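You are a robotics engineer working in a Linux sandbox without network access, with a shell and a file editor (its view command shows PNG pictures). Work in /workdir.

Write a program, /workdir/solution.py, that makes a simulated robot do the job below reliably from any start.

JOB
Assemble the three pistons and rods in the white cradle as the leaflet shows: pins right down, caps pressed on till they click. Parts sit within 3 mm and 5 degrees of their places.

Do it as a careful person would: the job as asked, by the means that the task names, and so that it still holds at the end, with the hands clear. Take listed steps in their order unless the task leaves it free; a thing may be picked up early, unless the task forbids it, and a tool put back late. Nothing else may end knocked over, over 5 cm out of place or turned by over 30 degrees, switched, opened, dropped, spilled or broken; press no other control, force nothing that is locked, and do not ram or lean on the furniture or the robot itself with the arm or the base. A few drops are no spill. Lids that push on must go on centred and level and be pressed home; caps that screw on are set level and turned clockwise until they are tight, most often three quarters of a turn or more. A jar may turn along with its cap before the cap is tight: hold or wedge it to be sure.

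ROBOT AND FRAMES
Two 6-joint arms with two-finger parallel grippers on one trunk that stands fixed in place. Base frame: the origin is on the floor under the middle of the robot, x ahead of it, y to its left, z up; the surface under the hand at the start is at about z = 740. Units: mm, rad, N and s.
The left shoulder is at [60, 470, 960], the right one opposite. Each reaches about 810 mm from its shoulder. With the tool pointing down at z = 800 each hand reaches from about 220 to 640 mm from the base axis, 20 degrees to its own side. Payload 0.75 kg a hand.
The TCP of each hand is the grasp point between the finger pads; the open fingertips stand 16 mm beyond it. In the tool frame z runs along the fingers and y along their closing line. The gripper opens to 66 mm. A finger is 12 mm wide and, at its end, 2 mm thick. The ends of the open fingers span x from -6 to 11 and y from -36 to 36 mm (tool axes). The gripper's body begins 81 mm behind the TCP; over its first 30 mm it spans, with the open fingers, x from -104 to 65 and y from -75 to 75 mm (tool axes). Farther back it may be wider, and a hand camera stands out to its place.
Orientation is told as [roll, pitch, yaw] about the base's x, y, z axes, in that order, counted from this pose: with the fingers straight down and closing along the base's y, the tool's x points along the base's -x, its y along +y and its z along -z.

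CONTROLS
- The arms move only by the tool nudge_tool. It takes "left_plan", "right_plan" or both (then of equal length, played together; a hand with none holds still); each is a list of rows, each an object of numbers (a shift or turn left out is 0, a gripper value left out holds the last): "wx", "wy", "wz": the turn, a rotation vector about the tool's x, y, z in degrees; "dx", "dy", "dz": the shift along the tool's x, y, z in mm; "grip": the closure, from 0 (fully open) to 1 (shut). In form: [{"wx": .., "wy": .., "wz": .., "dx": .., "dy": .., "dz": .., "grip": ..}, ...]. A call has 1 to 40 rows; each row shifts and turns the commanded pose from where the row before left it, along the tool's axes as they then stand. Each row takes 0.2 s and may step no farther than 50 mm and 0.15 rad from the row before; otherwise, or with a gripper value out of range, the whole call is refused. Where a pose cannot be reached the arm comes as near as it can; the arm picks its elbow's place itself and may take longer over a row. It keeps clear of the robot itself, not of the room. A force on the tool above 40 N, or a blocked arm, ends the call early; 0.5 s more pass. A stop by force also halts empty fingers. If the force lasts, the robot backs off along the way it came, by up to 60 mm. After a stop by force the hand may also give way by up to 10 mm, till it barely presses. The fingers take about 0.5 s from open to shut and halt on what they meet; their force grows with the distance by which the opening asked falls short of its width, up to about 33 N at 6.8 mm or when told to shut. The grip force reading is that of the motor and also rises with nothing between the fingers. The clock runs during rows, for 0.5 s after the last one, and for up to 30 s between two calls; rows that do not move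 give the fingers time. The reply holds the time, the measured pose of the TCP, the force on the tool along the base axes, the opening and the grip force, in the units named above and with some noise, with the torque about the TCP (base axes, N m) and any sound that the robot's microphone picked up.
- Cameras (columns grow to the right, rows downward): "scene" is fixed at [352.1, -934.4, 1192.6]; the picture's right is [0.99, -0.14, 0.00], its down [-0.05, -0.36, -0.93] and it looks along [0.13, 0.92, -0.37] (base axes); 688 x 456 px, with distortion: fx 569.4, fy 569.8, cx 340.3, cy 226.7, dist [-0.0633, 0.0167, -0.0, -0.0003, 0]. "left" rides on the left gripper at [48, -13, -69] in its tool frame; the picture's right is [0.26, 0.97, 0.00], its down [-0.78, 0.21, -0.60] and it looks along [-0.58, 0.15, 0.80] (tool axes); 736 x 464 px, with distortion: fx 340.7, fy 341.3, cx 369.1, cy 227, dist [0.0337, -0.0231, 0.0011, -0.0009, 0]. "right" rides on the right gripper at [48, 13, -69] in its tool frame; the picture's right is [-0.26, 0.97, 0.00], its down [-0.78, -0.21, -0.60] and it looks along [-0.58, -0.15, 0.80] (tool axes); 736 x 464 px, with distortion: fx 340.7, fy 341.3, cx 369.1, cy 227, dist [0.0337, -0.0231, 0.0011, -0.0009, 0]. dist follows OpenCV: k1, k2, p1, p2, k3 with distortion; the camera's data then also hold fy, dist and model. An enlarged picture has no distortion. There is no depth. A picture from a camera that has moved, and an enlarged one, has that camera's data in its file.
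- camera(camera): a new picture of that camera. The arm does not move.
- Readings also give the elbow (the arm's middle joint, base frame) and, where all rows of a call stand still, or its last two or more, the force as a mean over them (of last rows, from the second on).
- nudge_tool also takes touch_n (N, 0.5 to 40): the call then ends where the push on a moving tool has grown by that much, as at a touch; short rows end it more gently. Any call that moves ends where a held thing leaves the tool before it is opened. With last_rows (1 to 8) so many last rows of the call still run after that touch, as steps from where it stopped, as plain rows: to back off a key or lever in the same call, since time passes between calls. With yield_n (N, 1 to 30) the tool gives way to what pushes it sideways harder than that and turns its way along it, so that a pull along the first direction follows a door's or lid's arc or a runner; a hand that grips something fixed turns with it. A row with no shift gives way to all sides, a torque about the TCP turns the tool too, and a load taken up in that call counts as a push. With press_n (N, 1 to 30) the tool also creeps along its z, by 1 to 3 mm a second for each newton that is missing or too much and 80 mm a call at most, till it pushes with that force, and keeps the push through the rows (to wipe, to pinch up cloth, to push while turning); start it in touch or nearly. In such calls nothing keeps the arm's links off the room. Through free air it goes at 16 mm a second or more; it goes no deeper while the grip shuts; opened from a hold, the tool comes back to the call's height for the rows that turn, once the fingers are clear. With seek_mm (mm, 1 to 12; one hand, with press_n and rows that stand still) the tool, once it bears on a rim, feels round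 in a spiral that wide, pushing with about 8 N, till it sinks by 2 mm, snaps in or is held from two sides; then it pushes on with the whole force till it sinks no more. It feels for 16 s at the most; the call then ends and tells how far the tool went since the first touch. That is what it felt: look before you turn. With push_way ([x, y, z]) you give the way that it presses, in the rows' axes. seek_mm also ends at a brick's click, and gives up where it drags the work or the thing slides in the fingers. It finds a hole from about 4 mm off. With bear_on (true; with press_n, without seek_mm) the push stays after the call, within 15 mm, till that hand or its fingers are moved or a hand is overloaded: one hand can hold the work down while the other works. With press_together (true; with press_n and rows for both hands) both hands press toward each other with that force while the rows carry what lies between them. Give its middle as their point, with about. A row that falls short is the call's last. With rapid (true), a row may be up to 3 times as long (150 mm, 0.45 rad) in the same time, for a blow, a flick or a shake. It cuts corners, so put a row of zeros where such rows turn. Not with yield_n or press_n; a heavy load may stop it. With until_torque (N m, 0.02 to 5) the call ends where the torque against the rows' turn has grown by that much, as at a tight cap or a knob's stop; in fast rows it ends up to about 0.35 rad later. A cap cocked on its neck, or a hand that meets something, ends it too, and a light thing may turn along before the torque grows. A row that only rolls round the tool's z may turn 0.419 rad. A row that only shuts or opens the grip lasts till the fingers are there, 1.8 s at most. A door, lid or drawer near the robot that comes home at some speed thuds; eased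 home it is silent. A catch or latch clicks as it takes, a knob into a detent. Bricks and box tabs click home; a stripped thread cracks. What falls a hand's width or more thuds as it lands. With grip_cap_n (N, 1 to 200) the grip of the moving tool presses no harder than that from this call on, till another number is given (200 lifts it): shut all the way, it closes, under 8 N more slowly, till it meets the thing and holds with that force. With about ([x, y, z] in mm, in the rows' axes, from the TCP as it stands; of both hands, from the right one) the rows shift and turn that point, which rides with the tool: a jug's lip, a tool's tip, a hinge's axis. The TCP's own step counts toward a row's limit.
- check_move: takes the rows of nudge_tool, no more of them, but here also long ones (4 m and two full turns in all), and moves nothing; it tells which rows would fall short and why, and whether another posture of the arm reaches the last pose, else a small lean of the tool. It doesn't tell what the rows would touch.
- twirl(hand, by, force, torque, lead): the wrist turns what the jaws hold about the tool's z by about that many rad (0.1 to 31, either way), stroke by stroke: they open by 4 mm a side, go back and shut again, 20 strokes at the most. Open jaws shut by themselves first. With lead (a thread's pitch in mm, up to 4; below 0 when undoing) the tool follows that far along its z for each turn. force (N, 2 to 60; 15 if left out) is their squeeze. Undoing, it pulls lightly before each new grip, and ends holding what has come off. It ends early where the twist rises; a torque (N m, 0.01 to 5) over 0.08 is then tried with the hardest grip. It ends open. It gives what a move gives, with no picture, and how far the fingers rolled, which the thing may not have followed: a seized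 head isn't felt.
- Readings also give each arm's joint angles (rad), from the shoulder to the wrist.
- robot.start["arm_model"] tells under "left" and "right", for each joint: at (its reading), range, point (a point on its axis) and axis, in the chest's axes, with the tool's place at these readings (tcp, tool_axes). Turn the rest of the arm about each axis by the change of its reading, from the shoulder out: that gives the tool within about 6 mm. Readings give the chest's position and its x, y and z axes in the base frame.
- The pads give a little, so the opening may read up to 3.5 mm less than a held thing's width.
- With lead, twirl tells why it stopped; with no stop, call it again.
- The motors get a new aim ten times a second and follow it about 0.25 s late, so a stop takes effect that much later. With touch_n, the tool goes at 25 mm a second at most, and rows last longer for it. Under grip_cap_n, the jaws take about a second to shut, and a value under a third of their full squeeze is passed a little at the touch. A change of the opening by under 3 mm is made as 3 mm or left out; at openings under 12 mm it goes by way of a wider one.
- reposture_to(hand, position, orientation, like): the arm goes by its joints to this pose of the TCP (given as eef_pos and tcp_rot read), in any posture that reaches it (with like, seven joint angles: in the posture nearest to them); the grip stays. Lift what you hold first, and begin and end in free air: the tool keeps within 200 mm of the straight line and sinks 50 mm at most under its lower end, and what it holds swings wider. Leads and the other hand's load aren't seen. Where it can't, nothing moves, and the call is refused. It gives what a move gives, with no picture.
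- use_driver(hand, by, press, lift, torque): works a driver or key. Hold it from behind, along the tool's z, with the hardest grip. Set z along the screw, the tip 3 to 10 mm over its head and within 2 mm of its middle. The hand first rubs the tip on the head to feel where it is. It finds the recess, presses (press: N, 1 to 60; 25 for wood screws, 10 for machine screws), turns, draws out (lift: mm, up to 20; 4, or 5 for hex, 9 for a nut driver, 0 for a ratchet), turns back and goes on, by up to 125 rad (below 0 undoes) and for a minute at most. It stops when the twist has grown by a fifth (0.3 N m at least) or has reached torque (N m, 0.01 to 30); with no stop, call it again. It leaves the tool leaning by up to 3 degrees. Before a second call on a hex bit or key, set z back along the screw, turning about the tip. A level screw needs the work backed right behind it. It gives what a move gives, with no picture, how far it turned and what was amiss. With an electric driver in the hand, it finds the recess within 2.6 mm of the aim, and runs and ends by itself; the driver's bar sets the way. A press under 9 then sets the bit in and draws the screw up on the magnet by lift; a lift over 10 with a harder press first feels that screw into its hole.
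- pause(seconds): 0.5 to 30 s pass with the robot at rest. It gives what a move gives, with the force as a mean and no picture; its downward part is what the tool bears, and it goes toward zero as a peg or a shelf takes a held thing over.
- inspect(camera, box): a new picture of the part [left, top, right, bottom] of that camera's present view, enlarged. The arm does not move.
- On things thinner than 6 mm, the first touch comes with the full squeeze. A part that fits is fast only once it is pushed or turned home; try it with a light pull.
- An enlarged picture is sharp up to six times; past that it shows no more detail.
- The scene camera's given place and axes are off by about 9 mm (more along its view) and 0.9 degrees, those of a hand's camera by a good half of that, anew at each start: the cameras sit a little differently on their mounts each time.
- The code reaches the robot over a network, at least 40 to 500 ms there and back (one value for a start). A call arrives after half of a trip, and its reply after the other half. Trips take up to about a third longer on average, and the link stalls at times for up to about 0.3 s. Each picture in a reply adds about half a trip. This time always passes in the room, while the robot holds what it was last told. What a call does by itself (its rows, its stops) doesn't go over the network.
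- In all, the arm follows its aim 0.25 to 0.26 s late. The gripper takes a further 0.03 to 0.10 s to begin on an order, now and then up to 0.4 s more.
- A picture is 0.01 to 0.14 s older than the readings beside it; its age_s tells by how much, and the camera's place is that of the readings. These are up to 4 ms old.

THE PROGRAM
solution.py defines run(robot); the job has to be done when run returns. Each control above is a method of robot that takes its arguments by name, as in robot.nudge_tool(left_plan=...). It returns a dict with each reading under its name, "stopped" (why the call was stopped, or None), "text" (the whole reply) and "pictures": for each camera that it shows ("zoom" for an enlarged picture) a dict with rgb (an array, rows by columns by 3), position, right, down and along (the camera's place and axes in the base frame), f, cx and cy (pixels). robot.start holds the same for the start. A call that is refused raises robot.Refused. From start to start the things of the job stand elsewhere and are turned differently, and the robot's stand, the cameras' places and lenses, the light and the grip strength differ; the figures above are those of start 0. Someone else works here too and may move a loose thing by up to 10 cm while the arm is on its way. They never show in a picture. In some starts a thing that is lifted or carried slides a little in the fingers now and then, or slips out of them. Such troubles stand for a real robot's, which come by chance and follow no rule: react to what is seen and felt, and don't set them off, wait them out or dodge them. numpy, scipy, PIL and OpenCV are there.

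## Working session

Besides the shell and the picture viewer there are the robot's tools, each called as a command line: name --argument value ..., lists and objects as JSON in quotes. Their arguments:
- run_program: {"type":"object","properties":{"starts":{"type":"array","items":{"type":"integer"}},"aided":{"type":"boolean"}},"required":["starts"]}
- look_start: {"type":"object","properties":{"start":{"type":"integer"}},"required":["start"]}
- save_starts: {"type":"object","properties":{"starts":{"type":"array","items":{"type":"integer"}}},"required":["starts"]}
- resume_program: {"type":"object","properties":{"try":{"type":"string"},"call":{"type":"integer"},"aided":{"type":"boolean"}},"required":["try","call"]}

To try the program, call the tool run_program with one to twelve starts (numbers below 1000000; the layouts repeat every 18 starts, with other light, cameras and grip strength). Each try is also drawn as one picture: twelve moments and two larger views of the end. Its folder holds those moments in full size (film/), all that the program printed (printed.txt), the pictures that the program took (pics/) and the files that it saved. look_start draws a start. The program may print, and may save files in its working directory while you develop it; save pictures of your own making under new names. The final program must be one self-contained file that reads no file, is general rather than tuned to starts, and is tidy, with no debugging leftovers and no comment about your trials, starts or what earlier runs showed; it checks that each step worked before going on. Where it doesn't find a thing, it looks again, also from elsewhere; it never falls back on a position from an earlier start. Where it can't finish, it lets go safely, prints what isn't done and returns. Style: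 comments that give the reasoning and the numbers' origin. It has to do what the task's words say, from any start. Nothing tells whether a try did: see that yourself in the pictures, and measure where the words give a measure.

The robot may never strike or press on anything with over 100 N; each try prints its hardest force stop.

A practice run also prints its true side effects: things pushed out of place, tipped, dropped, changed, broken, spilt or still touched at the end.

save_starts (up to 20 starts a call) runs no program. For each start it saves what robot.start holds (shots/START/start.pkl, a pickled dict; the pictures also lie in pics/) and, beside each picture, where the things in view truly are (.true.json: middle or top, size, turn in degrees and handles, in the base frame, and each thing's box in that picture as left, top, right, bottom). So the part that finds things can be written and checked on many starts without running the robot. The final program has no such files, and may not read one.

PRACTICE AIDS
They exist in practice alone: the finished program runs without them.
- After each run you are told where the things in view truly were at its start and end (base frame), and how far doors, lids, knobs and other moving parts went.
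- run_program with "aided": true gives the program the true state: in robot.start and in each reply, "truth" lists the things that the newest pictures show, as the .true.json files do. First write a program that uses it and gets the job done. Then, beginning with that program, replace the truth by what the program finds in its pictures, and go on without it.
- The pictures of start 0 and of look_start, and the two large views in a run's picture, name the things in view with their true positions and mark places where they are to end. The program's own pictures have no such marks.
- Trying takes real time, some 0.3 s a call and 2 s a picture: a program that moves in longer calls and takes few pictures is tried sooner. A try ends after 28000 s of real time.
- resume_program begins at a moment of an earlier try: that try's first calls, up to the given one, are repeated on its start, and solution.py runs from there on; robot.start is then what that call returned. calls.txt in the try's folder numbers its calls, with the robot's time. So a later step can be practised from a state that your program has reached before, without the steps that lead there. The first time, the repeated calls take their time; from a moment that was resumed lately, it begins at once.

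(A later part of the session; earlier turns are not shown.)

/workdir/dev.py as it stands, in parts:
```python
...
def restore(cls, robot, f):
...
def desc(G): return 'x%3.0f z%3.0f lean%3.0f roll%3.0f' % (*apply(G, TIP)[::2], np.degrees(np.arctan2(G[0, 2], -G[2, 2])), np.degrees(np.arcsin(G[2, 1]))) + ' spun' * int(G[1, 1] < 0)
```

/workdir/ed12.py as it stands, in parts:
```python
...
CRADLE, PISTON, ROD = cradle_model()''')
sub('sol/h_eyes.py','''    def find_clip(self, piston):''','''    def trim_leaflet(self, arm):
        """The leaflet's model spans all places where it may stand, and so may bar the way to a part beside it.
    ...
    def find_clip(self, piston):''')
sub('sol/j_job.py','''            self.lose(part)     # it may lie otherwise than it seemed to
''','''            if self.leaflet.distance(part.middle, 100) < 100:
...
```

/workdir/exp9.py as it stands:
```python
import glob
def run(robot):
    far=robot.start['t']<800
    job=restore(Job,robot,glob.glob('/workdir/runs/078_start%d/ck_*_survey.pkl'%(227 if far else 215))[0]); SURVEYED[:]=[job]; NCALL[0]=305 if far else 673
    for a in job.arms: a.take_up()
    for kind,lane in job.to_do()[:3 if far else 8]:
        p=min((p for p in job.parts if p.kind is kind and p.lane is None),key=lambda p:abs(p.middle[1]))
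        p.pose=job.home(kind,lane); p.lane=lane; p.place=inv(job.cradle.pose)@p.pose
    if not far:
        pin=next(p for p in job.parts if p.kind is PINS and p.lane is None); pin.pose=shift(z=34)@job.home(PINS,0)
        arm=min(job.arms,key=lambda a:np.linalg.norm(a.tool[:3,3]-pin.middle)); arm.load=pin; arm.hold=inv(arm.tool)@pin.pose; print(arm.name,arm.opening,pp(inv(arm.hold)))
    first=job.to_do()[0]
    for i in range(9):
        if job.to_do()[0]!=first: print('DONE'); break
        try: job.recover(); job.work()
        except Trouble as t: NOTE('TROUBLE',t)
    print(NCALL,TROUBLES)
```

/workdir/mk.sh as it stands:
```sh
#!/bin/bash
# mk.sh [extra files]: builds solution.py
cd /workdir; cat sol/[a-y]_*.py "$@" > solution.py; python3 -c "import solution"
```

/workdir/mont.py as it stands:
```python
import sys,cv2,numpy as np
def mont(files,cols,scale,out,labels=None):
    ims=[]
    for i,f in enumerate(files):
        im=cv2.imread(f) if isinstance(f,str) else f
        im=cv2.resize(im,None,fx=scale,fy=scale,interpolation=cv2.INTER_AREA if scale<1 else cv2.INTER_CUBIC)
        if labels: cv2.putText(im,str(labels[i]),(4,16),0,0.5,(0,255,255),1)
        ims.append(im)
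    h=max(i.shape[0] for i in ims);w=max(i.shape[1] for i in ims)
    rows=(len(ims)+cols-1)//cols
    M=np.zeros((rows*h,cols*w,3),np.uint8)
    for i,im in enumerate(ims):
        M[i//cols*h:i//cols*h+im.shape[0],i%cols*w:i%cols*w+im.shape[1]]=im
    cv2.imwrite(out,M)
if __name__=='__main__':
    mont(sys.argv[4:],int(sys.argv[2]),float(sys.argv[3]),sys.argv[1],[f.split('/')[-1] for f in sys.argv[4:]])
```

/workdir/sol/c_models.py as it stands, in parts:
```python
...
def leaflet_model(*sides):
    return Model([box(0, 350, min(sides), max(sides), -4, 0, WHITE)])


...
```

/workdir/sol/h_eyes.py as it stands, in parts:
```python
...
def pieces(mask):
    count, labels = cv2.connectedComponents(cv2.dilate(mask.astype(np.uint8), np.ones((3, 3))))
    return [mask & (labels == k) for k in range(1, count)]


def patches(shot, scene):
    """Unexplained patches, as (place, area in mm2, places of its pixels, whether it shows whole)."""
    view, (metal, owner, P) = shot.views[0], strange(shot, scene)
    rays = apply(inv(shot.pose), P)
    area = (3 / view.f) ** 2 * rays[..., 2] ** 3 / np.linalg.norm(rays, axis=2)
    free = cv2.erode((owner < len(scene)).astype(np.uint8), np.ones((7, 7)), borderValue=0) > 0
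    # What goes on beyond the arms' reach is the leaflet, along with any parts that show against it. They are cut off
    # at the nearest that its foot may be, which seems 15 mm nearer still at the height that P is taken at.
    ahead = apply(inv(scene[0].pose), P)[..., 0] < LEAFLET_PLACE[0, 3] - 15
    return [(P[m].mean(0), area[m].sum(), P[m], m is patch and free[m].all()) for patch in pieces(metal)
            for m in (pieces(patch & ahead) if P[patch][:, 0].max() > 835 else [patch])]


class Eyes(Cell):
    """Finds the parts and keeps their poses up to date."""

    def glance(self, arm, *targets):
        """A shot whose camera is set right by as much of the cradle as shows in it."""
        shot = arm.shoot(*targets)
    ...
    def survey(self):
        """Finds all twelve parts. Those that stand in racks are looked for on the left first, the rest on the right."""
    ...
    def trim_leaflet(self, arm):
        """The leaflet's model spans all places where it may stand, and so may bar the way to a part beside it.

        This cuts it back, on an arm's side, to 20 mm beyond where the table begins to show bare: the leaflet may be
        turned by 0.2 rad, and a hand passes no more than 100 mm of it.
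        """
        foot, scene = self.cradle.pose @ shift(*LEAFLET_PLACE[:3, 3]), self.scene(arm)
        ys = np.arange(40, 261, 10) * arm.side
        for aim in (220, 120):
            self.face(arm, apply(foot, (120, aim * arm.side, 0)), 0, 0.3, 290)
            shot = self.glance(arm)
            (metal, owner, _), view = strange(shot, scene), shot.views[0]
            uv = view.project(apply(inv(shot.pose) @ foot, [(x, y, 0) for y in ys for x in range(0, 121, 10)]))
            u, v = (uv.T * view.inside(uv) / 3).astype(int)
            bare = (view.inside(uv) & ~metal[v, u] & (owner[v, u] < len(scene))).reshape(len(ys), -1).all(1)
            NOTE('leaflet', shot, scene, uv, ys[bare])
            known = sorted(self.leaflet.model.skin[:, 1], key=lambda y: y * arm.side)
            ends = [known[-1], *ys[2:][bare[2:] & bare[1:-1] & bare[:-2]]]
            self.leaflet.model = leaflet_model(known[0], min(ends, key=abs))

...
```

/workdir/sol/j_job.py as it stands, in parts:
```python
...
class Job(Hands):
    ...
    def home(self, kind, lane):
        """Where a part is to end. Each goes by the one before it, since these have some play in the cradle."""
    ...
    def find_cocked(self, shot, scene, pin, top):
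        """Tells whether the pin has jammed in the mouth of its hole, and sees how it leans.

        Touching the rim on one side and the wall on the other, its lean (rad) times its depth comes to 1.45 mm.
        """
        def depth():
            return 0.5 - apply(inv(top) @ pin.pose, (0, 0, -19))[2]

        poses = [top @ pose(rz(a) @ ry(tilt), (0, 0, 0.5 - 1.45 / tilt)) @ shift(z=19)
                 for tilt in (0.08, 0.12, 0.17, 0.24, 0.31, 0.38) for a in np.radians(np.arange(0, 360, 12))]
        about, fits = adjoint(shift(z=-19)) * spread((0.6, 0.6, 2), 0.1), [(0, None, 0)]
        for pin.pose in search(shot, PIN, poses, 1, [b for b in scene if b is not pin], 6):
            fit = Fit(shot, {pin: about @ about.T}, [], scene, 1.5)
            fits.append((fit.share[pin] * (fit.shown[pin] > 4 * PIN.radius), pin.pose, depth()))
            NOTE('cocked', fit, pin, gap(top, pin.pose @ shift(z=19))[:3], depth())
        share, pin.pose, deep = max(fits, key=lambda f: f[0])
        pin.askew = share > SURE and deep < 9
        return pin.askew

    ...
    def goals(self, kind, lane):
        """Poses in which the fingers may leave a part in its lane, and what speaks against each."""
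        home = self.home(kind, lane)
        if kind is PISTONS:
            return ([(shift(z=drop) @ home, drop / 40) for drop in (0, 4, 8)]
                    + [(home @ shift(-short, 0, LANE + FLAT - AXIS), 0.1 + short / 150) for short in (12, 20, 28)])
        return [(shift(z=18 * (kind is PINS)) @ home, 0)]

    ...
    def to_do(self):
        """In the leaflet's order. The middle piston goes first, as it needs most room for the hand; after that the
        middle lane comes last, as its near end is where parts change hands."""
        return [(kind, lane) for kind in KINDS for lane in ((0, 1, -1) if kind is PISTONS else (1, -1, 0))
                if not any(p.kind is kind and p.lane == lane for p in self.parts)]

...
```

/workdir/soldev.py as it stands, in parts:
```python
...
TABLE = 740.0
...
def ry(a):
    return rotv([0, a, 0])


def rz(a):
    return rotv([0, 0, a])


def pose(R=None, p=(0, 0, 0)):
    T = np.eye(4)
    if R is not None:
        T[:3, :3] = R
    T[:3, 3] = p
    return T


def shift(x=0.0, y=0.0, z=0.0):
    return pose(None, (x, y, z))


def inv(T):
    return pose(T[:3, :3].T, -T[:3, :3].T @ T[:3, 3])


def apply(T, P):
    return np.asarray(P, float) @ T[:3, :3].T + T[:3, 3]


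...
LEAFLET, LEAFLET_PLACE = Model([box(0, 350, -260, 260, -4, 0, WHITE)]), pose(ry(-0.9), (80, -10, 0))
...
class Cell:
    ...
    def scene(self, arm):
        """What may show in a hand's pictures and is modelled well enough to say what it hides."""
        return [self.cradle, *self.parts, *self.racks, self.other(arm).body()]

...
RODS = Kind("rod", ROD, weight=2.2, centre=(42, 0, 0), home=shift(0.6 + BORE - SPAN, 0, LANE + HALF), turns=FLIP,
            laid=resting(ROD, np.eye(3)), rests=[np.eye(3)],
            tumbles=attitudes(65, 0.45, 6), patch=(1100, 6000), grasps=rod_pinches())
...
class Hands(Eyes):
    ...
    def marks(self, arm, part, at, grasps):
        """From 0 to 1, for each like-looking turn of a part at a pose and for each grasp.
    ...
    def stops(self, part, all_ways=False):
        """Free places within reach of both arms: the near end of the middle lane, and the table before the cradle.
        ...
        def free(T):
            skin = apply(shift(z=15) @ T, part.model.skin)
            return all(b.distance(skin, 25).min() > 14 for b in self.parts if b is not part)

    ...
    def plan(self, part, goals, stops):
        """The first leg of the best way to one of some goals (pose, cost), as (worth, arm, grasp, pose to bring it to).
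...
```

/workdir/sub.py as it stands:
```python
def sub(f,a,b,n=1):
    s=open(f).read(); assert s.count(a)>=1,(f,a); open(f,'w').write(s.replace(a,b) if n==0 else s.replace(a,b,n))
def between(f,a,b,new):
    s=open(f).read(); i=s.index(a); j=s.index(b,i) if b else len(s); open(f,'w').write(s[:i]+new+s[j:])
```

```bash
cd /workdir; cat > ed13.py <<'E'
from sub import *
sub('sol/j_job.py','''        poses = [top @ pose(rz(a) @ ry(tilt), (0, 0, 0.5 - 1.45 / tilt)) @ shift(z=19)
                 for tilt in (0.08, 0.12, 0.17, 0.24, 0.31, 0.38) for a in np.radians(np.arange(0, 360, 12))]
''','''        poses = [top @ pose(rz(a) @ ry(tilt), (0, 0, 0.5 - max(1.45 / tilt, 4))) @ shift(z=19)
                 for tilt in (0.08, *np.arange(0.12, 0.55, 0.06)) for a in np.radians(np.arange(0, 360, 10))]
''')
sub('sol/j_job.py','''        Touching the rim on one side and the wall on the other, its lean (rad) times its depth comes to 1.45 mm.
''','''        Touching the rim on one side and the wall on the other, it is 1.45 mm over its lean (rad) deep, and 4 at least.
''')
sub('sol/h_eyes.py','''    # What goes on beyond the arms' reach is the leaflet, along with any parts that show against it. They are cut off
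    # at the nearest that its foot may be, which seems 15 mm nearer still at the height that P is taken at.
    ahead = apply(inv(scene[0].pose), P)[..., 0] < LEAFLET_PLACE[0, 3] - 15
    return [(P[m].mean(0), area[m].sum(), P[m], m is patch and free[m].all()) for patch in pieces(metal)
            for m in (pieces(patch & ahead) if P[patch][:, 0].max() > 835 else [patch])]
''','''    # What goes on beyond the arms' reach is the leaflet, along with any parts that show against it. They are cut off
    # at the nearest that its foot may be, which seems 15 mm nearer still at the height that P is taken at.
    ahead = apply(inv(scene[0].pose), P)[..., 0] < LEAFLET_PLACE[0, 3] - 15

    def leaflet(patch):
        """A rod may point out as far, but it is smaller and lies free all round."""
        x = P[patch][:, 0]
        return x.max() > 835 and not (x.min() < 760 and free[patch].all() and area[patch].sum() < RODS.patch[1])

    return [(P[m].mean(0), area[m].sum(), P[m], m is patch and free[m].all()) for patch in pieces(metal)
            for m in (pieces(patch & ahead) if leaflet(patch) else [patch])]
''')
E
python3 ed13.py; cat sol/[a-y]_*.py dev.py > soldev.py; cat > t62.py <<'E'
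from soldev import *; import soldev as S, glob, sys
class R: start={}
S.log=lambda *a:None
job=restore(Job,R,glob.glob('runs/078_start227/ck_*survey.pkl')[0])
for kind,lane in job.to_do()[:3]:
    p=next(p for p in job.parts if p.kind is kind and p.lane is None); p.pose=job.home(kind,lane); p.lane=lane
rods=[p for p in job.parts if p.kind is RODS]; rod=rods[0]
for r in rods[1:]: job.parts.remove(r)
job.leaflet.model=leaflet_model(-120,260)
for x in eval(sys.argv[1]):
  for y in (-250,-450):
    for yaw in (-25,10,25):
        rod.pose=pose(rz(np.radians(yaw)),(x,y,TABLE))@RODS.laid; t=time.time()
        w,arm,g,goal=job.plan(rod,job.goals(RODS,1),job.stops(rod))
        here=job.marks(job.arms[1],rod,rod.pose,RODS.grasps).max()
        print(x,y,yaw,'worth %.3f here %.2f'%(w,here),desc(g[0]),'%.1fs'%(time.time()-t),flush=True)
E
(timeout 100 python3 t62.py "(740,775)" > /tmp/o1 &  timeout 100 python3 t62.py "(760,795)" > /tmp/o2; wait); cat /tmp/o1 /tmp/o2
```

```text
740 -250 -25 worth -0.000 here -0.00 x 41 z  2 lean-180 roll  0 0.1s
740 -250 10 worth 0.470 here 0.99 x 42 z -2 lean 40 roll  0 0.0s
740 -250 25 worth 0.469 here 0.99 x 42 z -2 lean 40 roll  0 0.0s
740 -450 -25 worth 0.527 here 0.99 x 42 z -2 lean 30 roll  0 0.0s
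740 -450 10 worth 0.540 here 0.99 x 42 z -2 lean 30 roll  0 0.0s
740 -450 25 worth 0.532 here 0.99 x 42 z -2 lean 30 roll  0 0.0s
775 -250 -25 worth -0.000 here -0.00 x 41 z  2 lean-180 roll  0 0.0s
775 -250 10 worth 0.054 here 0.97 x  7 z  0 lean 40 roll  0 0.0s
775 -250 25 worth 0.054 here 0.97 x  7 z  0 lean 40 roll  0 0.0s
775 -450 -25 worth 0.125 here 0.98 x  7 z  0 lean 30 roll  0 0.0s
775 -450 10 worth 0.469 here 0.99 x 42 z -2 lean 40 roll  0 0.0s
775 -450 25 worth 0.177 here 0.98 x 42 z -1 lean 45 roll  0 0.0s
760 -250 -25 worth -0.000 here -0.00 x 41 z  2 lean-180 roll  0 0.1s
760 -250 10 worth 0.129 here 0.90 x 42 z -1 lean 45 roll  0 0.0s
760 -250 25 worth 0.128 here 0.90 x 42 z -1 lean 45 roll  0 0.0s
760 -450 -25 worth 0.440 here 0.99 x 42 z -2 lean 40 roll  0 0.0s
760 -450 10 worth 0.509 here 0.98 x 42 z -2 lean 35 roll  0 0.0s
760 -450 25 worth 0.472 here 0.99 x 42 z -2 lean 40 roll  0 0.0s
795 -250 -25 worth -0.000 here -0.00 x 41 z  2 lean-180 roll  0 0.0s
795 -250 10 worth 0.020 here 0.48 x  7 z  0 lean 50 roll  0 0.0s
795 -250 25 worth 0.023 here 0.55 x  7 z  0 lean 50 roll  0 0.0s
795 -450 -25 worth 0.047 here 0.97 x  7 z  0 lean140 roll  0 0.0s
795 -450 10 worth 0.104 here 0.93 x 42 z -1 lean 45 roll  0 0.0s
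795 -450 25 worth 0.054 here 0.97 x  7 z  0 lean140 roll  0 0.0s
```

```bash
cd /workdir; ./mk.sh dev.py exp9.py
```

```text
(no output)
```

resume_program --try "077_start227" --call 309

```text
start 227: the program ran to its end; ended at 501 s after 57 calls; force stops 0; side effects: none; picture: runs/080_start227/film.png
truly, at the start (base frame, mm): piston middle [627.0, 345.0, 779.0], turned -90.0 degrees; connecting rod middle [674.0, -246.0, 748.0], turned -80.0 degrees; gudgeon pin middle [492.0, 285.0, 763.0], turned -90.0 degrees; piston middle [626.0, 255.0, 779.0], turned -90.0 degrees; connecting rod middle [595.0, -347.0, 748.0], turned -87.0 degrees; gudgeon pin middle [492.0, 237.0, 763.0], turned -90.0 degrees; piston middle [625.0, 165.0, 779.0], turned -90.0 degrees; connecting rod middle [583.0, -432.0, 748.0], turned -87.0 degrees; gudgeon pin middle [491.0, 189.0, 763.0], turned -90.0 degrees; big-end cap middle [411.0, -244.0, 748.0], turned -78.0 degrees; big-end cap middle [418.0, -360.0, 748.0], turned -67.0 degrees; big-end cap middle [468.0, -465.0, 748.0], turned -71.0 degrees
truly, at the end (base frame, mm): piston middle [642.0, -134.0, 779.0], turned -91.0 degrees; connecting rod middle [761.0, -252.0, 748.0], turned -81.0 degrees; gudgeon pin middle [492.0, 285.0, 763.0], turned -90.0 degrees; piston middle [644.0, 46.0, 779.0], turned -90.0 degrees; connecting rod middle [595.0, -347.0, 748.0], turned -87.0 degrees; gudgeon pin middle [492.0, 237.0, 763.0], turned -90.0 degrees; piston middle [644.0, -44.0, 779.0], turned -90.0 degrees; connecting rod middle [583.0, -432.0, 748.0], turned -87.0 degrees; gudgeon pin middle [491.0, 189.0, 763.0], turned -90.0 degrees; big-end cap middle [411.0, -244.0, 748.0], turned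 -78.0 degrees; big-end cap middle [418.0, -360.0, 748.0], turned -67.0 degrees; big-end cap middle [468.0, -465.0, 748.0], turned -71.0 degrees; leaflet middle [827.0, 48.0, 873.0], turned -84.0 degrees; rubber mallet middle [926.0, -487.0, 769.0], turned -82.0 degrees
[362] ['314 the rod is not where it was', '320 no hand can take the rod where it lies', '326 no hand can take the rod where it lies', '332 no hand can take the rod where it lies', '338 no hand can take the rod where it lies', '344 no hand can take the rod where it lies', '350 no hand can take the rod where it lies', '356 no hand can take the rod where it lies', '362 no hand can take the rod where it lies']
```

```bash
cd /workdir; d=$(ls -d runs/080*); grep -v "creep\|feel\|look cradle" $d/log.txt | grep -v "rec .*merit 0.[0-4]" | cut -c1-170 | head -90; python3 mont.py /tmp/a.png 2 0.9 $d/*leaflet.jpg
```

```text
[307] plan rod 1 0.55 right x 42 z -2 lean 25 roll  0 [-310.8    0.     8.3] [0. 0. 0.]
[309] look rod share 0.12 shown 524 [ 627.7 -253.4  747. ] [-0.   0.1  8.9] moved [-1.23 -0.81 -0.54 -0.01  0.06 -1.03] sd [1.46 0.58 1.79 0.84 0.67 0.47]
[309] look rod share 0.12 shown 608 [ 636.6 -236.7  754.2] [ 13.9 -12.   -4.8] moved [ 10.49  14.07   6.65  12.24 -13.65 -13.15] sd [2.04 0.69 3.47 4.38 1.28 0.6 ]
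[309] look rod share 0.17 shown 658 [ 639.7 -222.6  766.9] [ 11.5   2.  -12.9] moved [ 16.    27.52  19.42  11.68  -0.35 -22.96] sd [0.95 0.51 1.13 2.2  0.74 0.65]
[309] look rod share 0.17 shown 682 [ 637.7 -260.8  752.1] [  0.2 -13.2   9.5] moved [  7.38  -9.79   4.64   0.09 -13.24  -0.42] sd [1.19 0.55 2.19 2.88 0.88 0.48]
[309] look rod share 0.16 shown 655 [ 637.5 -220.6  756. ] [ 13.5 -11.2 -14.3] moved [ 14.17  29.82   8.53  10.9  -13.83 -22.71] sd [1.07 0.62 1.97 3.23 0.83 0.52]
[309] look rod share 0.14 shown 685 [ 638.9 -223.1  753.5] [  2.2 -12.7 -13.7] moved [ 15.13  27.12   5.98  -0.48 -13.01 -23.33] sd [1.32 1.21 2.62 3.51 1.1  0.62]
[309] look rod share 0.18 shown 589 [ 641.3 -258.8  778.4] [-11.3  22.   17.9] moved [ 11.25  -8.46  30.94 -12.63  21.09   9.94] sd [1.6  0.39 0.73 1.42 0.49 0.53]
[311] rec rod [ 676. -244.  770.] askew 1 share 0.62 shown 476 merit 0.51 [ 769.5 -162.8  800.9] [  82.6  -26.4 -156.9]
[313] hunt [([752.0, -250.0], 1858, np.True_)]
[314] rec rod [ 752. -250.  755.] askew 0 share 0.81 shown 695 merit 0.81 [ 715.4 -256.8  747.8] [ 0.  -0.1  9.1]
[314] rec rod [ 752. -250.  755.] askew 0 share 0.80 shown 695 merit 0.80 [ 715.4 -256.8  747.8] [ 0.  -0.1  9.1]
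[314] found rod [ 715.4 -256.8  747.8] [ 0.  -0.1  9.1] False False
[314] TROUBLE the rod is not where it was
[316] leaflet bare []
[318] leaflet bare []
[320] rec rod [ 763. -249.  770.] askew 0 share 0.79 shown 644 merit 0.79 [ 715.6 -255.7  747.7] [0.  0.  9.2]
[320] rec rod [ 763. -249.  770.] askew 0 share 0.50 shown 627 merit 0.50 [ 712.  -256.2  749.2] [ 0.  -0.2  9.1]
[320] found rod [ 715.6 -255.7  747.7] [0.  0.  9.2] False False
[320] TROUBLE no hand can take the rod where it lies
[322] leaflet bare []
[324] leaflet bare []
[326] rec rod [ 763. -248.  770.] askew 0 share 0.75 shown 638 merit 0.75 [ 715.7 -255.8  748.1] [0.  0.1 9.1]
[326] rec rod [ 763. -248.  770.] askew 0 share 0.75 shown 638 merit 0.75 [ 715.7 -255.8  748.1] [0.  0.1 9.1]
[326] found rod [ 715.7 -255.8  748.1] [0.  0.1 9.1] False False
[326] TROUBLE no hand can take the rod where it lies
[328] leaflet bare []
[330] leaflet bare []
[332] rec rod [ 763. -248.  770.] askew 0 share 0.79 shown 596 merit 0.79 [ 715.7 -255.8  748. ] [-0.   0.1  9.2]
[332] rec rod [ 763. -248.  770.] askew 0 share 0.79 shown 590 merit 0.79 [ 715.8 -255.8  747.9] [-0.   0.1  9.2]
[332] found rod [ 715.8 -255.8  747.9] [-0.   0.1  9.2] False False
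[332] TROUBLE no hand can take the rod where it lies
[334] leaflet bare []
[336] leaflet bare []
[338] rec rod [ 763. -248.  770.] askew 0 share 0.79 shown 610 merit 0.79 [ 715.8 -255.8  747.8] [0.  0.  9.2]
[338] rec rod [ 763. -248.  770.] askew 0 share 0.79 shown 610 merit 0.79 [ 715.8 -255.8  747.8] [0.  0.  9.2]
[338] found rod [ 715.8 -255.8  747.8] [0.  0.  9.2] False False
[338] TROUBLE no hand can take the rod where it lies
[340] leaflet bare []
[342] leaflet bare []
[344] rec rod [ 763. -248.  770.] askew 0 share 0.78 shown 581 merit 0.78 [ 715.6 -255.7  748.1] [-0.   0.1  9.2]
[344] rec rod [ 763. -248.  770.] askew 0 share 0.79 shown 572 merit 0.79 [ 715.6 -255.7  748.1] [-0.   0.1  9.3]
[344] found rod [ 715.6 -255.7  748.1] [-0.   0.1  9.3] False False
[344] TROUBLE no hand can take the rod where it lies
[346] leaflet bare []
[348] leaflet bare []
[350] rec rod [ 763. -248.  770.] askew 0 share 0.80 shown 593 merit 0.80 [ 715.7 -256.   747.6] [ 0.  -0.   9.1]
[350] rec rod [ 763. -248.  770.] askew 0 share 0.81 shown 592 merit 0.81 [ 715.7 -256.   747.6] [ 0.  -0.   9.2]
[350] found rod [ 715.7 -256.   747.6] [ 0.  -0.   9.2] False False
[350] TROUBLE no hand can take the rod where it lies
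[352] leaflet bare []
[354] leaflet bare []
[356] rec rod [ 763. -248.  770.] askew 0 share 0.77 shown 600 merit 0.77 [ 715.8 -255.8  748.1] [0.  0.1 9.2]
[356] rec rod [ 763. -248.  770.] askew 0 share 0.79 shown 598 merit 0.79 [ 715.8 -255.8  748. ] [0.  0.1 9.2]
[356] found rod [ 715.8 -255.8  748. ] [0.  0.1 9.2] False False
[356] TROUBLE no hand can take the rod where it lies
[358] leaflet bare []
[360] leaflet bare []
[362] rec rod [ 763. -248.  770.] askew 0 share 0.79 shown 579 merit 0.79 [ 715.4 -255.5  748.4] [0.  0.1 9.3]
[362] rec rod [ 763. -248.  770.] askew 0 share 0.79 shown 579 merit 0.79 [ 715.3 -255.6  748.5] [0.  0.1 9.4]
[362] found rod [ 715.4 -255.5  748.4] [0.  0.1 9.3] False False
[362] TROUBLE no hand can take the rod where it lies
```

View /tmp/a.png

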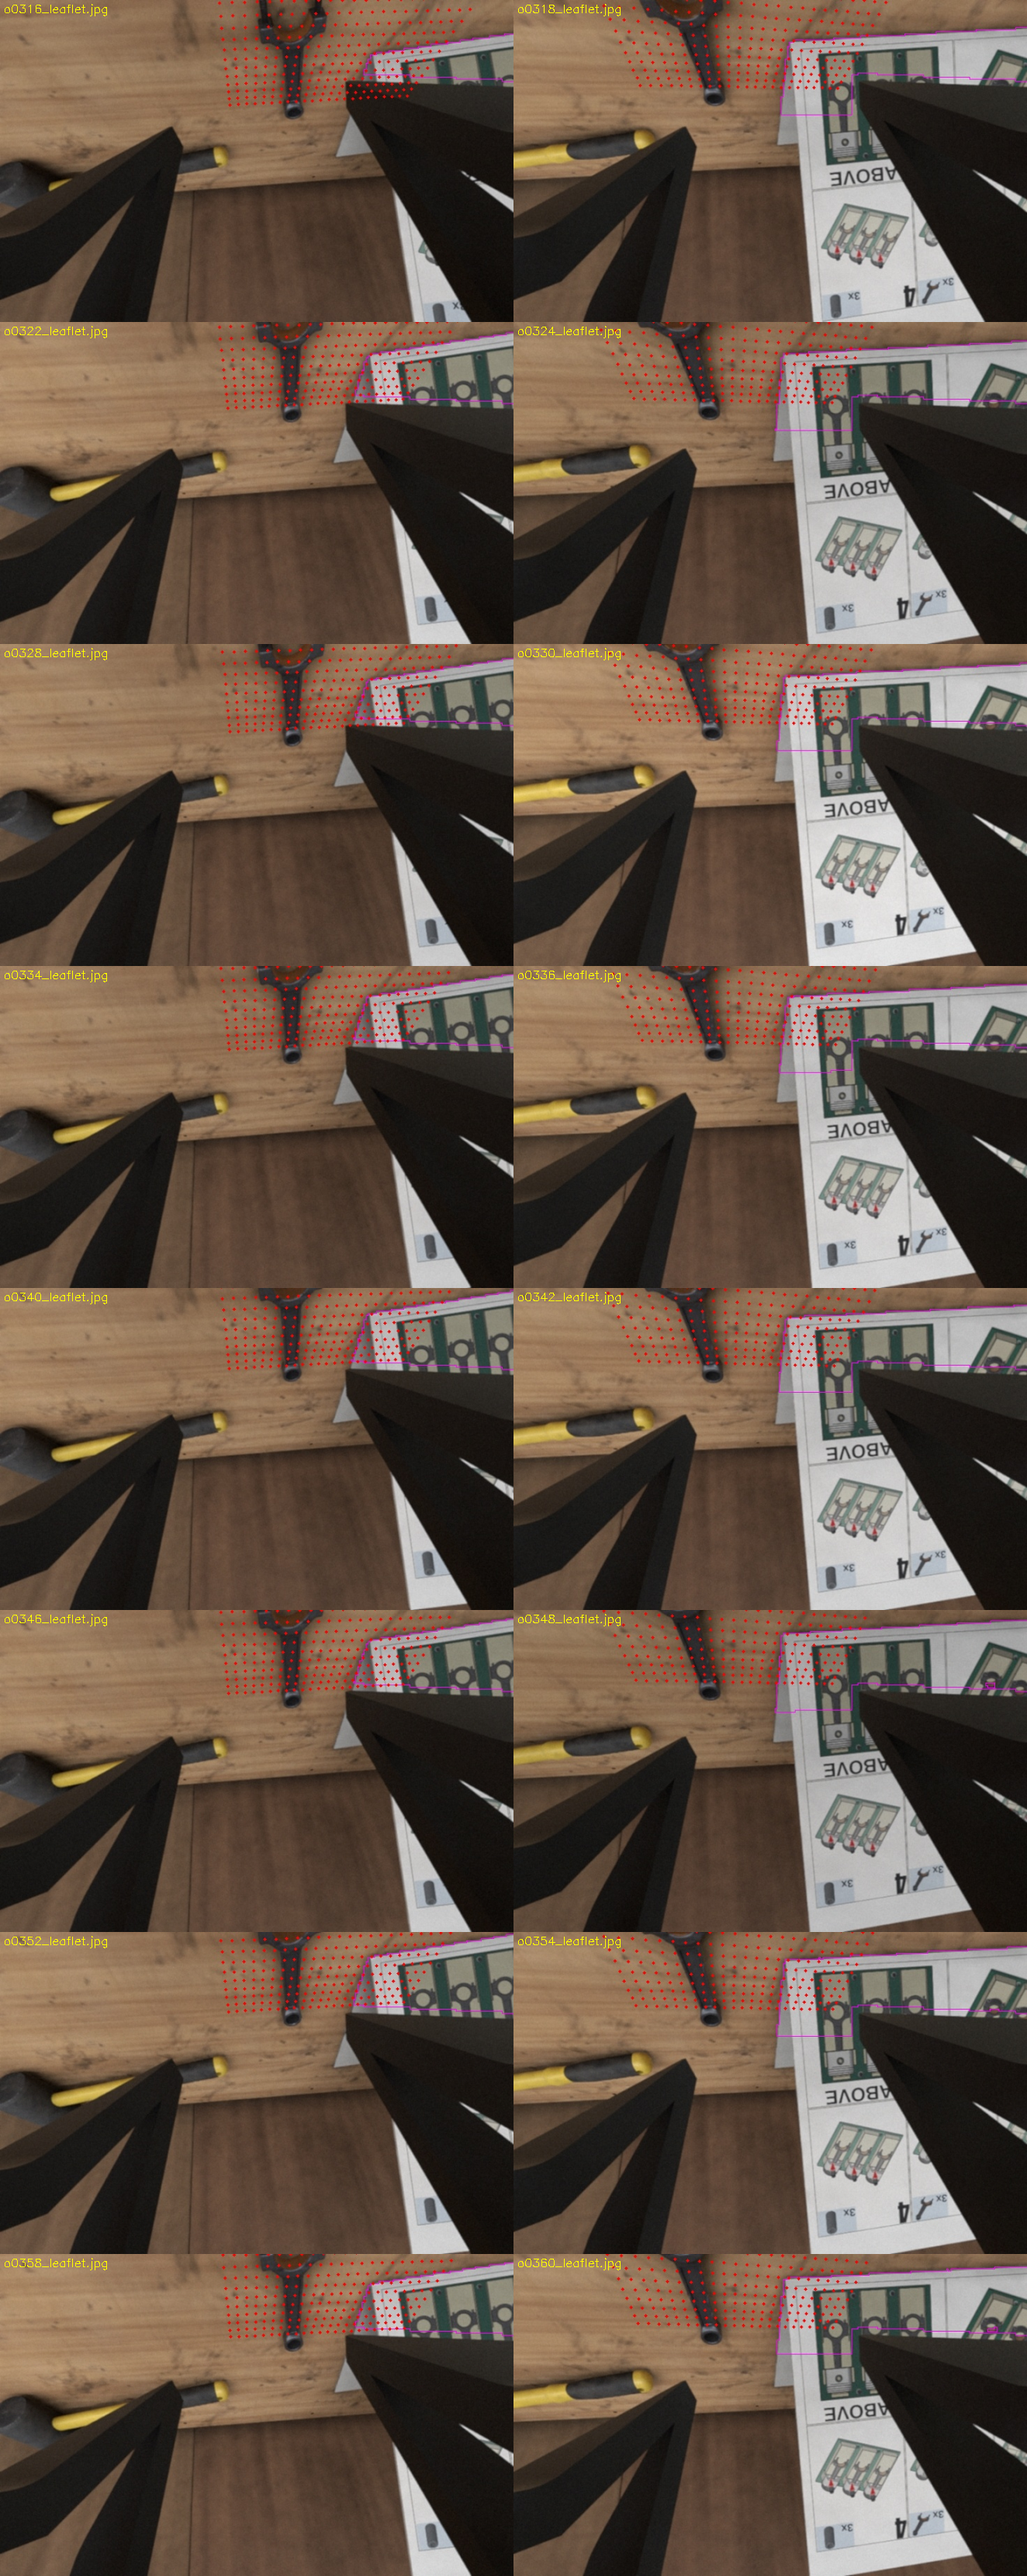

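```bash
cd /workdir; python3 - <<'E'
from sub import *
sub('sol/h_eyes.py','apply(foot, (120, aim * arm.side, 0))','apply(foot, (85, aim * arm.side, 0))')
sub('sol/h_eyes.py','for x in range(0, 121, 10)','for x in range(40, 111, 10)')
sub('dev.py','i // 13','i // 8')
E
./mk.sh dev.py exp9.py
```

```text
(no output)
```

resume_program --try "077_start227" --call 309

```text
start 227: the program ran to its end; ended at 613 s after 117 calls; force stops 0; side effects: none; picture: runs/081_start227/film.png
truly, at the start (base frame, mm): piston middle [627.0, 345.0, 779.0], turned -90.0 degrees; connecting rod middle [674.0, -246.0, 748.0], turned -80.0 degrees; gudgeon pin middle [492.0, 285.0, 763.0], turned -90.0 degrees; piston middle [626.0, 255.0, 779.0], turned -90.0 degrees; connecting rod middle [595.0, -347.0, 748.0], turned -87.0 degrees; gudgeon pin middle [492.0, 237.0, 763.0], turned -90.0 degrees; piston middle [625.0, 165.0, 779.0], turned -90.0 degrees; connecting rod middle [583.0, -432.0, 748.0], turned -87.0 degrees; gudgeon pin middle [491.0, 189.0, 763.0], turned -90.0 degrees; big-end cap middle [411.0, -244.0, 748.0], turned -78.0 degrees; big-end cap middle [418.0, -360.0, 748.0], turned -67.0 degrees; big-end cap middle [468.0, -465.0, 748.0], turned -71.0 degrees
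truly, at the end (base frame, mm): piston middle [642.0, -134.0, 779.0], turned -91.0 degrees; connecting rod middle [583.0, 46.0, 778.0], turned -90.0 degrees; gudgeon pin middle [492.0, 285.0, 763.0], turned -90.0 degrees; piston middle [644.0, 46.0, 779.0], turned -90.0 degrees; connecting rod middle [595.0, -347.0, 748.0], turned -87.0 degrees; gudgeon pin middle [492.0, 237.0, 763.0], turned -90.0 degrees; piston middle [644.0, -44.0, 779.0], turned -90.0 degrees; connecting rod middle [583.0, -432.0, 748.0], turned -87.0 degrees; gudgeon pin middle [491.0, 189.0, 763.0], turned -90.0 degrees; big-end cap middle [411.0, -244.0, 748.0], turned -78.0 degrees; big-end cap middle [418.0, -360.0, 748.0], turned -67.0 degrees; big-end cap middle [468.0, -465.0, 748.0], turned -71.0 degrees; leaflet middle [827.0, 48.0, 873.0], turned -84.0 degrees
DONE
[422] ['314 the rod is not where it was', '320 no hand can take the rod where it lies']
```

```bash
cd /workdir; d=$(ls -d runs/081*); grep -v "creep\|feel\|look cradle" $d/log.txt | grep -v "rec .*merit 0.[0-4]\|^.309" | cut -c1-170 | head -60; python3 mont.py /tmp/a.png 2 0.9 $(ls $d/*leaflet.jpg | head -2)
```

```text
[307] plan rod 1 0.55 right x 42 z -2 lean 25 roll  0 [-310.8    0.     8.3] [0. 0. 0.]
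[311] rec rod [ 676. -244.  770.] askew 1 share 0.65 shown 478 merit 0.54 [ 769.7 -162.8  801.6] [  82.7  -26.3 -156.9]
[313] hunt [([752.0, -250.0], 1907, np.True_)]
[314] rec rod [ 752. -250.  755.] askew 0 share 0.79 shown 685 merit 0.79 [ 715.5 -256.6  747.8] [-0.  -0.   9.2]
[314] rec rod [ 752. -250.  755.] askew 0 share 0.79 shown 687 merit 0.79 [ 715.5 -256.6  747.8] [-0.  -0.1  9.2]
[314] found rod [ 715.5 -256.6  747.8] [-0.  -0.   9.2] False False
[314] TROUBLE the rod is not where it was
[316] leaflet bare [-120 -130 -140 -150 -160 -170 -180 -190 -200 -210 -220 -230 -240 -250 -260]
[318] leaflet bare [-120 -130 -140 -150 -160 -170 -180 -190 -200 -210 -220 -230 -240 -250 -260]
[320] rec rod [ 763. -249.  770.] askew 0 share 0.79 shown 634 merit 0.79 [ 715.1 -255.9  747.7] [0.  0.  9.2]
[320] rec rod [ 763. -249.  770.] askew 0 share 0.79 shown 632 merit 0.79 [ 715.1 -255.9  747.6] [0.  0.1 9.1]
[320] found rod [ 715.1 -255.9  747.7] [0.  0.  9.2] False False
[320] TROUBLE no hand can take the rod where it lies
[320] plan rod 1 0.11 right x  7 z  0 lean 40 roll  0 [-229.   -33.9    8.3] [ -0.  -0. 135.]
[322] look rod share 0.68 shown 625 [ 715.8 -256.3  748. ] [ 0.1 -0.1  9. ] moved [ 0.58 -0.53  0.4   0.05 -0.12 -0.11] sd [0.52 0.1  0.33 0.48 0.25 0.23]
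[330] at grasp [-0.06  0.75 -0.9 ] [-0.86 -0.78 -0.63 -0.08  1.18  0.05]
[331] shut 54.7 [-1.56 -1.38  0.12  0.06  0.65 -0.09]
[333] look rod share 0.57 shown 554 [ 713.8 -258.9  776. ] [-0.3  0.3  9.7] moved [ 1.48 -0.44  1.11 -0.36 -0.91  0.59] sd [0.35 0.11 0.16 0.45 0.25 0.26]
[333] look rod share 0.57 shown 556 [ 713.8 -258.9  776. ] [-0.2  0.4  9.8] moved [ 1.54 -0.44  1.11 -0.28 -0.84  0.6 ] sd [0.35 0.1  0.16 0.42 0.24 0.26]
[333] look rod share 0.38 shown 525 [ 714.5 -259.3  776.9] [-1.6  7.1 -1.7] moved [  2.13  -1.     2.02  -0.87   6.02 -10.71] sd [0.61 0.16 0.2  0.61 0.37 0.93]
[333] look rod share 0.31 shown 525 [ 715.6 -256.5  777.1] [-1.2 10.4 18.8] moved [ 3.68  1.63  2.17 -2.24  9.02  9.73] sd [0.78 0.3  0.22 0.53 0.36 0.87]
[333] look rod share 0.37 shown 524 [ 713.8 -260.   776.9] [-0.3  6.2 10.3] moved [ 1.34 -1.56  1.92 -0.43  5.    1.11] sd [0.67 0.13 0.22 0.42 0.46 0.4 ]
[333] look rod share 0.30 shown 468 [ 712.6 -253.2  779.2] [ -6.7  13.8 -13.5] moved [  1.22   5.38   4.25  -3.66  13.68 -21.78] sd [1.25 0.53 0.24 0.7  0.33 0.99]
[333] look rod share 0.45 shown 554 [ 714.2 -258.1  775.6] [-1.8  0.  11.8] moved [ 2.04  0.25  0.72 -1.87 -1.24  2.65] sd [0.47 0.18 0.23 0.54 0.26 0.43]
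[333] hold [ 0.2  0.3 14.5] [179.5  39.1 179.1]
[336] look rod share 0.53 shown 551 [387.4 -75.1 770.4] [  0.6  -0.  135. ] moved [-0.16 -0.02  0.02  0.25 -0.05  0.17] sd [0.35 0.1  0.16 0.45 0.23 0.27]
[336] look rod share 0.54 shown 553 [387.4 -75.1 770.4] [  0.6  -0.1 135. ] moved [-0.18 -0.03  0.03  0.31 -0.07  0.21] sd [0.36 0.1  0.16 0.45 0.23 0.27]
[336] look rod share 0.26 shown 509 [390.5 -76.9 771.7] [ -3.9  13.3 124.1] moved [ -3.56  -0.97   1.37  -2.94  13.62 -10.22] sd [0.73 0.23 0.19 0.46 0.33 0.76]
[336] look rod share 0.32 shown 524 [383.2 -74.5 771. ] [ -1.3  10.2 144.9] moved [ 3.25  2.55  0.58 -2.55 10.07 10.12] sd [0.82 0.25 0.22 0.52 0.39 0.71]
[336] look rod share 0.16 shown 347 [385.2 -71.2 794.9] [  1.2   8.9 134.8] moved [ 4.15 -1.04 24.5   0.86  8.85 -0.09] sd [0.69 0.34 0.31 0.67 1.13 1.44]
[336] look rod share 0.17 shown 353 [384.  -69.  792.6] [ -2.5  12.  112.5] moved [  6.6   -1.81  22.28  -0.4   12.29 -22.03] sd [0.59 0.37 0.32 0.64 1.19 1.4 ]
[336] look rod share 0.20 shown 315 [397.  -55.4 795.8] [  1.9  12.1 156.9] moved [  7.06 -20.57  25.59  -0.82  12.4   21.75] sd [1.13 0.77 0.44 1.46 0.55 0.75]
[336] hold [ 0.4  0.4 14.4] [179.9  39.  179.2]
[340] lowered [0.63 0.24 0.01 0.28 0.26 0.16]
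[343] look rod share 0.62 shown 655 [387.6 -75.2 748.3] [  0.2   0.2 134.6] moved [ 0.45  1.05 -0.9   0.25  0.21 -0.04] sd [0.54 0.1  0.33 0.54 0.24 0.21]
[343] look rod share 0.66 shown 654 [386.9 -74.6 747.7] [  0.4   0.  134.5] moved [ 1.34  1.09 -1.51  0.38  0.03 -0.15] sd [0.5  0.09 0.32 0.57 0.25 0.19]
[343] look rod share 0.63 shown 665 [386.8 -74.4 747.3] [  0.4  -3.4 134.5] moved [ 1.51  1.07 -1.94  0.39 -3.44 -0.14] sd [0.53 0.1  0.38 0.71 0.37 0.25]
[343] look rod share 0.65 shown 653 [387.  -74.5 747.8] [ -0.9   0.1 134.5] moved [ 1.32  1.04 -1.46 -0.87  0.1  -0.11] sd [0.52 0.1  0.34 0.63 0.24 0.2 ]
[343] look rod share 0.63 shown 654 [386.8 -74.4 747.8] [  2.    0.  134.7] moved [ 1.56  1.1  -1.39  1.97  0.02  0.05] sd [0.53 0.09 0.33 0.63 0.26 0.22]
[343] look rod share 0.41 shown 675 [386.9 -74.6 746.7] [ -7.5  -6.7 135.1] moved [ 1.35  1.14 -2.47 -7.42 -6.68  0.04] sd [0.72 0.14 0.59 1.03 0.5  0.3 ]
[343] look rod share 0.43 shown 674 [386.  -74.1 746.2] [  4.7  -7.7 134.1] moved [ 2.29  1.45 -2.98  4.68 -7.71 -0.21] sd [0.72 0.11 0.58 1.07 0.64 0.28]
[343] plan rod 1 0.59 right x 41 z  2 lean-180 roll  0 [-310.8    0.     8.3] [0. 0. 0.]
[346] look rod share 0.63 shown 584 [386.4 -75.1 747.3] [-179.7    0.3  135.2] moved [ 0.86 -0.8   0.99  0.08 -0.07 -0.62] sd [0.64 0.21 1.27 0.69 0.8  0.26]
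[346] look rod share 0.53 shown 589 [385.8 -75.2 754.6] [-177.8   12.8  135. ] moved [  1.18  -1.37  -6.33   1.9  -12.62  -0.11] sd [0.55 0.27 2.54 1.44 3.01 0.31]
[346] look rod share 0.73 shown 592 [387.4 -76.3 745.8] [-179.7    3.6  135.1] moved [-0.67 -0.92  2.49  0.05 -3.43 -0.55] sd [0.66 0.24 1.26 1.23 1.51 0.26]
[346] look rod share 0.44 shown 566 [385.  -72.1 764.9] [-177.9   22.9  136.6] moved [  3.98   0.22 -16.57   1.46 -22.76  -1.52] sd [0.37 0.4  2.51 2.34 2.4  0.4 ]
[346] look rod share 0.53 shown 534 [386.3 -75.4 754.3] [-171.8   13.6  135.7] moved [  0.7   -1.12  -6.     7.78 -13.4   -0.17] sd [0.54 0.47 2.78 3.11 3.18 0.34]
[346] look rod share 0.48 shown 559 [384.7 -73.9 764. ] [-167.5   27.5  136. ] moved [  2.83  -1.27 -15.67  11.65 -27.35   1.6 ] sd [0.54 0.51 2.66 2.31 3.2  0.48]
[346] look rod share 0.61 shown 582 [386.7 -75.3 747. ] [-179.     1.3  134.6] moved [ 0.48 -0.74  1.28  0.74 -1.06 -0.06] sd [0.8  0.23 1.36 1.34 1.75 0.34]
[356] at grasp [0.13 0.78 0.  ] [-0.5  -0.67  0.02 -0.08  0.17  0.05]
[357] shut 19.1 [-0.32 -0.02  0.3  -0.26  0.23  0.05]
[359] look rod share 0.66 shown 376 [388.3 -72.1 787. ] [-179.7   -1.2  134. ] moved [-0.76 -1.04 -0.3   1.16  1.06  1.1 ] sd [0.52 0.25 0.73 0.67 0.87 0.23]
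[359] hold [ 37.5   0.1 -12.3] [-1.2 -1.1 -1.1]
[362] look rod share 0.71 shown 375 [307.3 -39.3 773.6] [179.4   0.9  -0.2] moved [ 0.15  0.04  0.42 -0.68 -0.89 -0.27] sd [0.49 0.26 0.82 0.82 0.98 0.25]
[362] hold [ 37.1   0.4 -13.3] [-0.5 -0.2 -0.8]
[368] lowered [-0.09  0.38  0.99  0.13  0.24 -0.14]
[371] look rod share 0.71 shown 576 [307.9 -41.5 749. ] [-179.8    0.1    0.3] moved [ 0.76  1.12  0.19  0.22 -0.05 -0.64] sd [0.52 0.19 0.83 0.84 1.17 0.23]
[371] plan rod 1 0.89 left x 42 z -2 lean 30 roll  0 [-82.7  90.   36.4] [0. 0. 0.]
[375] look rod share 0.86 shown 594 [307.2 -41.8 747.6] [ 0.3 -0.1  0.4] moved [-0.65 -0.31 -1.45  0.06 -0.1   0.17] sd [0.36 0.13 0.44 0.55 0.29 0.18]
[385] at grasp [ 0.82 -0.46  1.03] [1.12 0.49 0.52 0.18 0.37 0.39]
```

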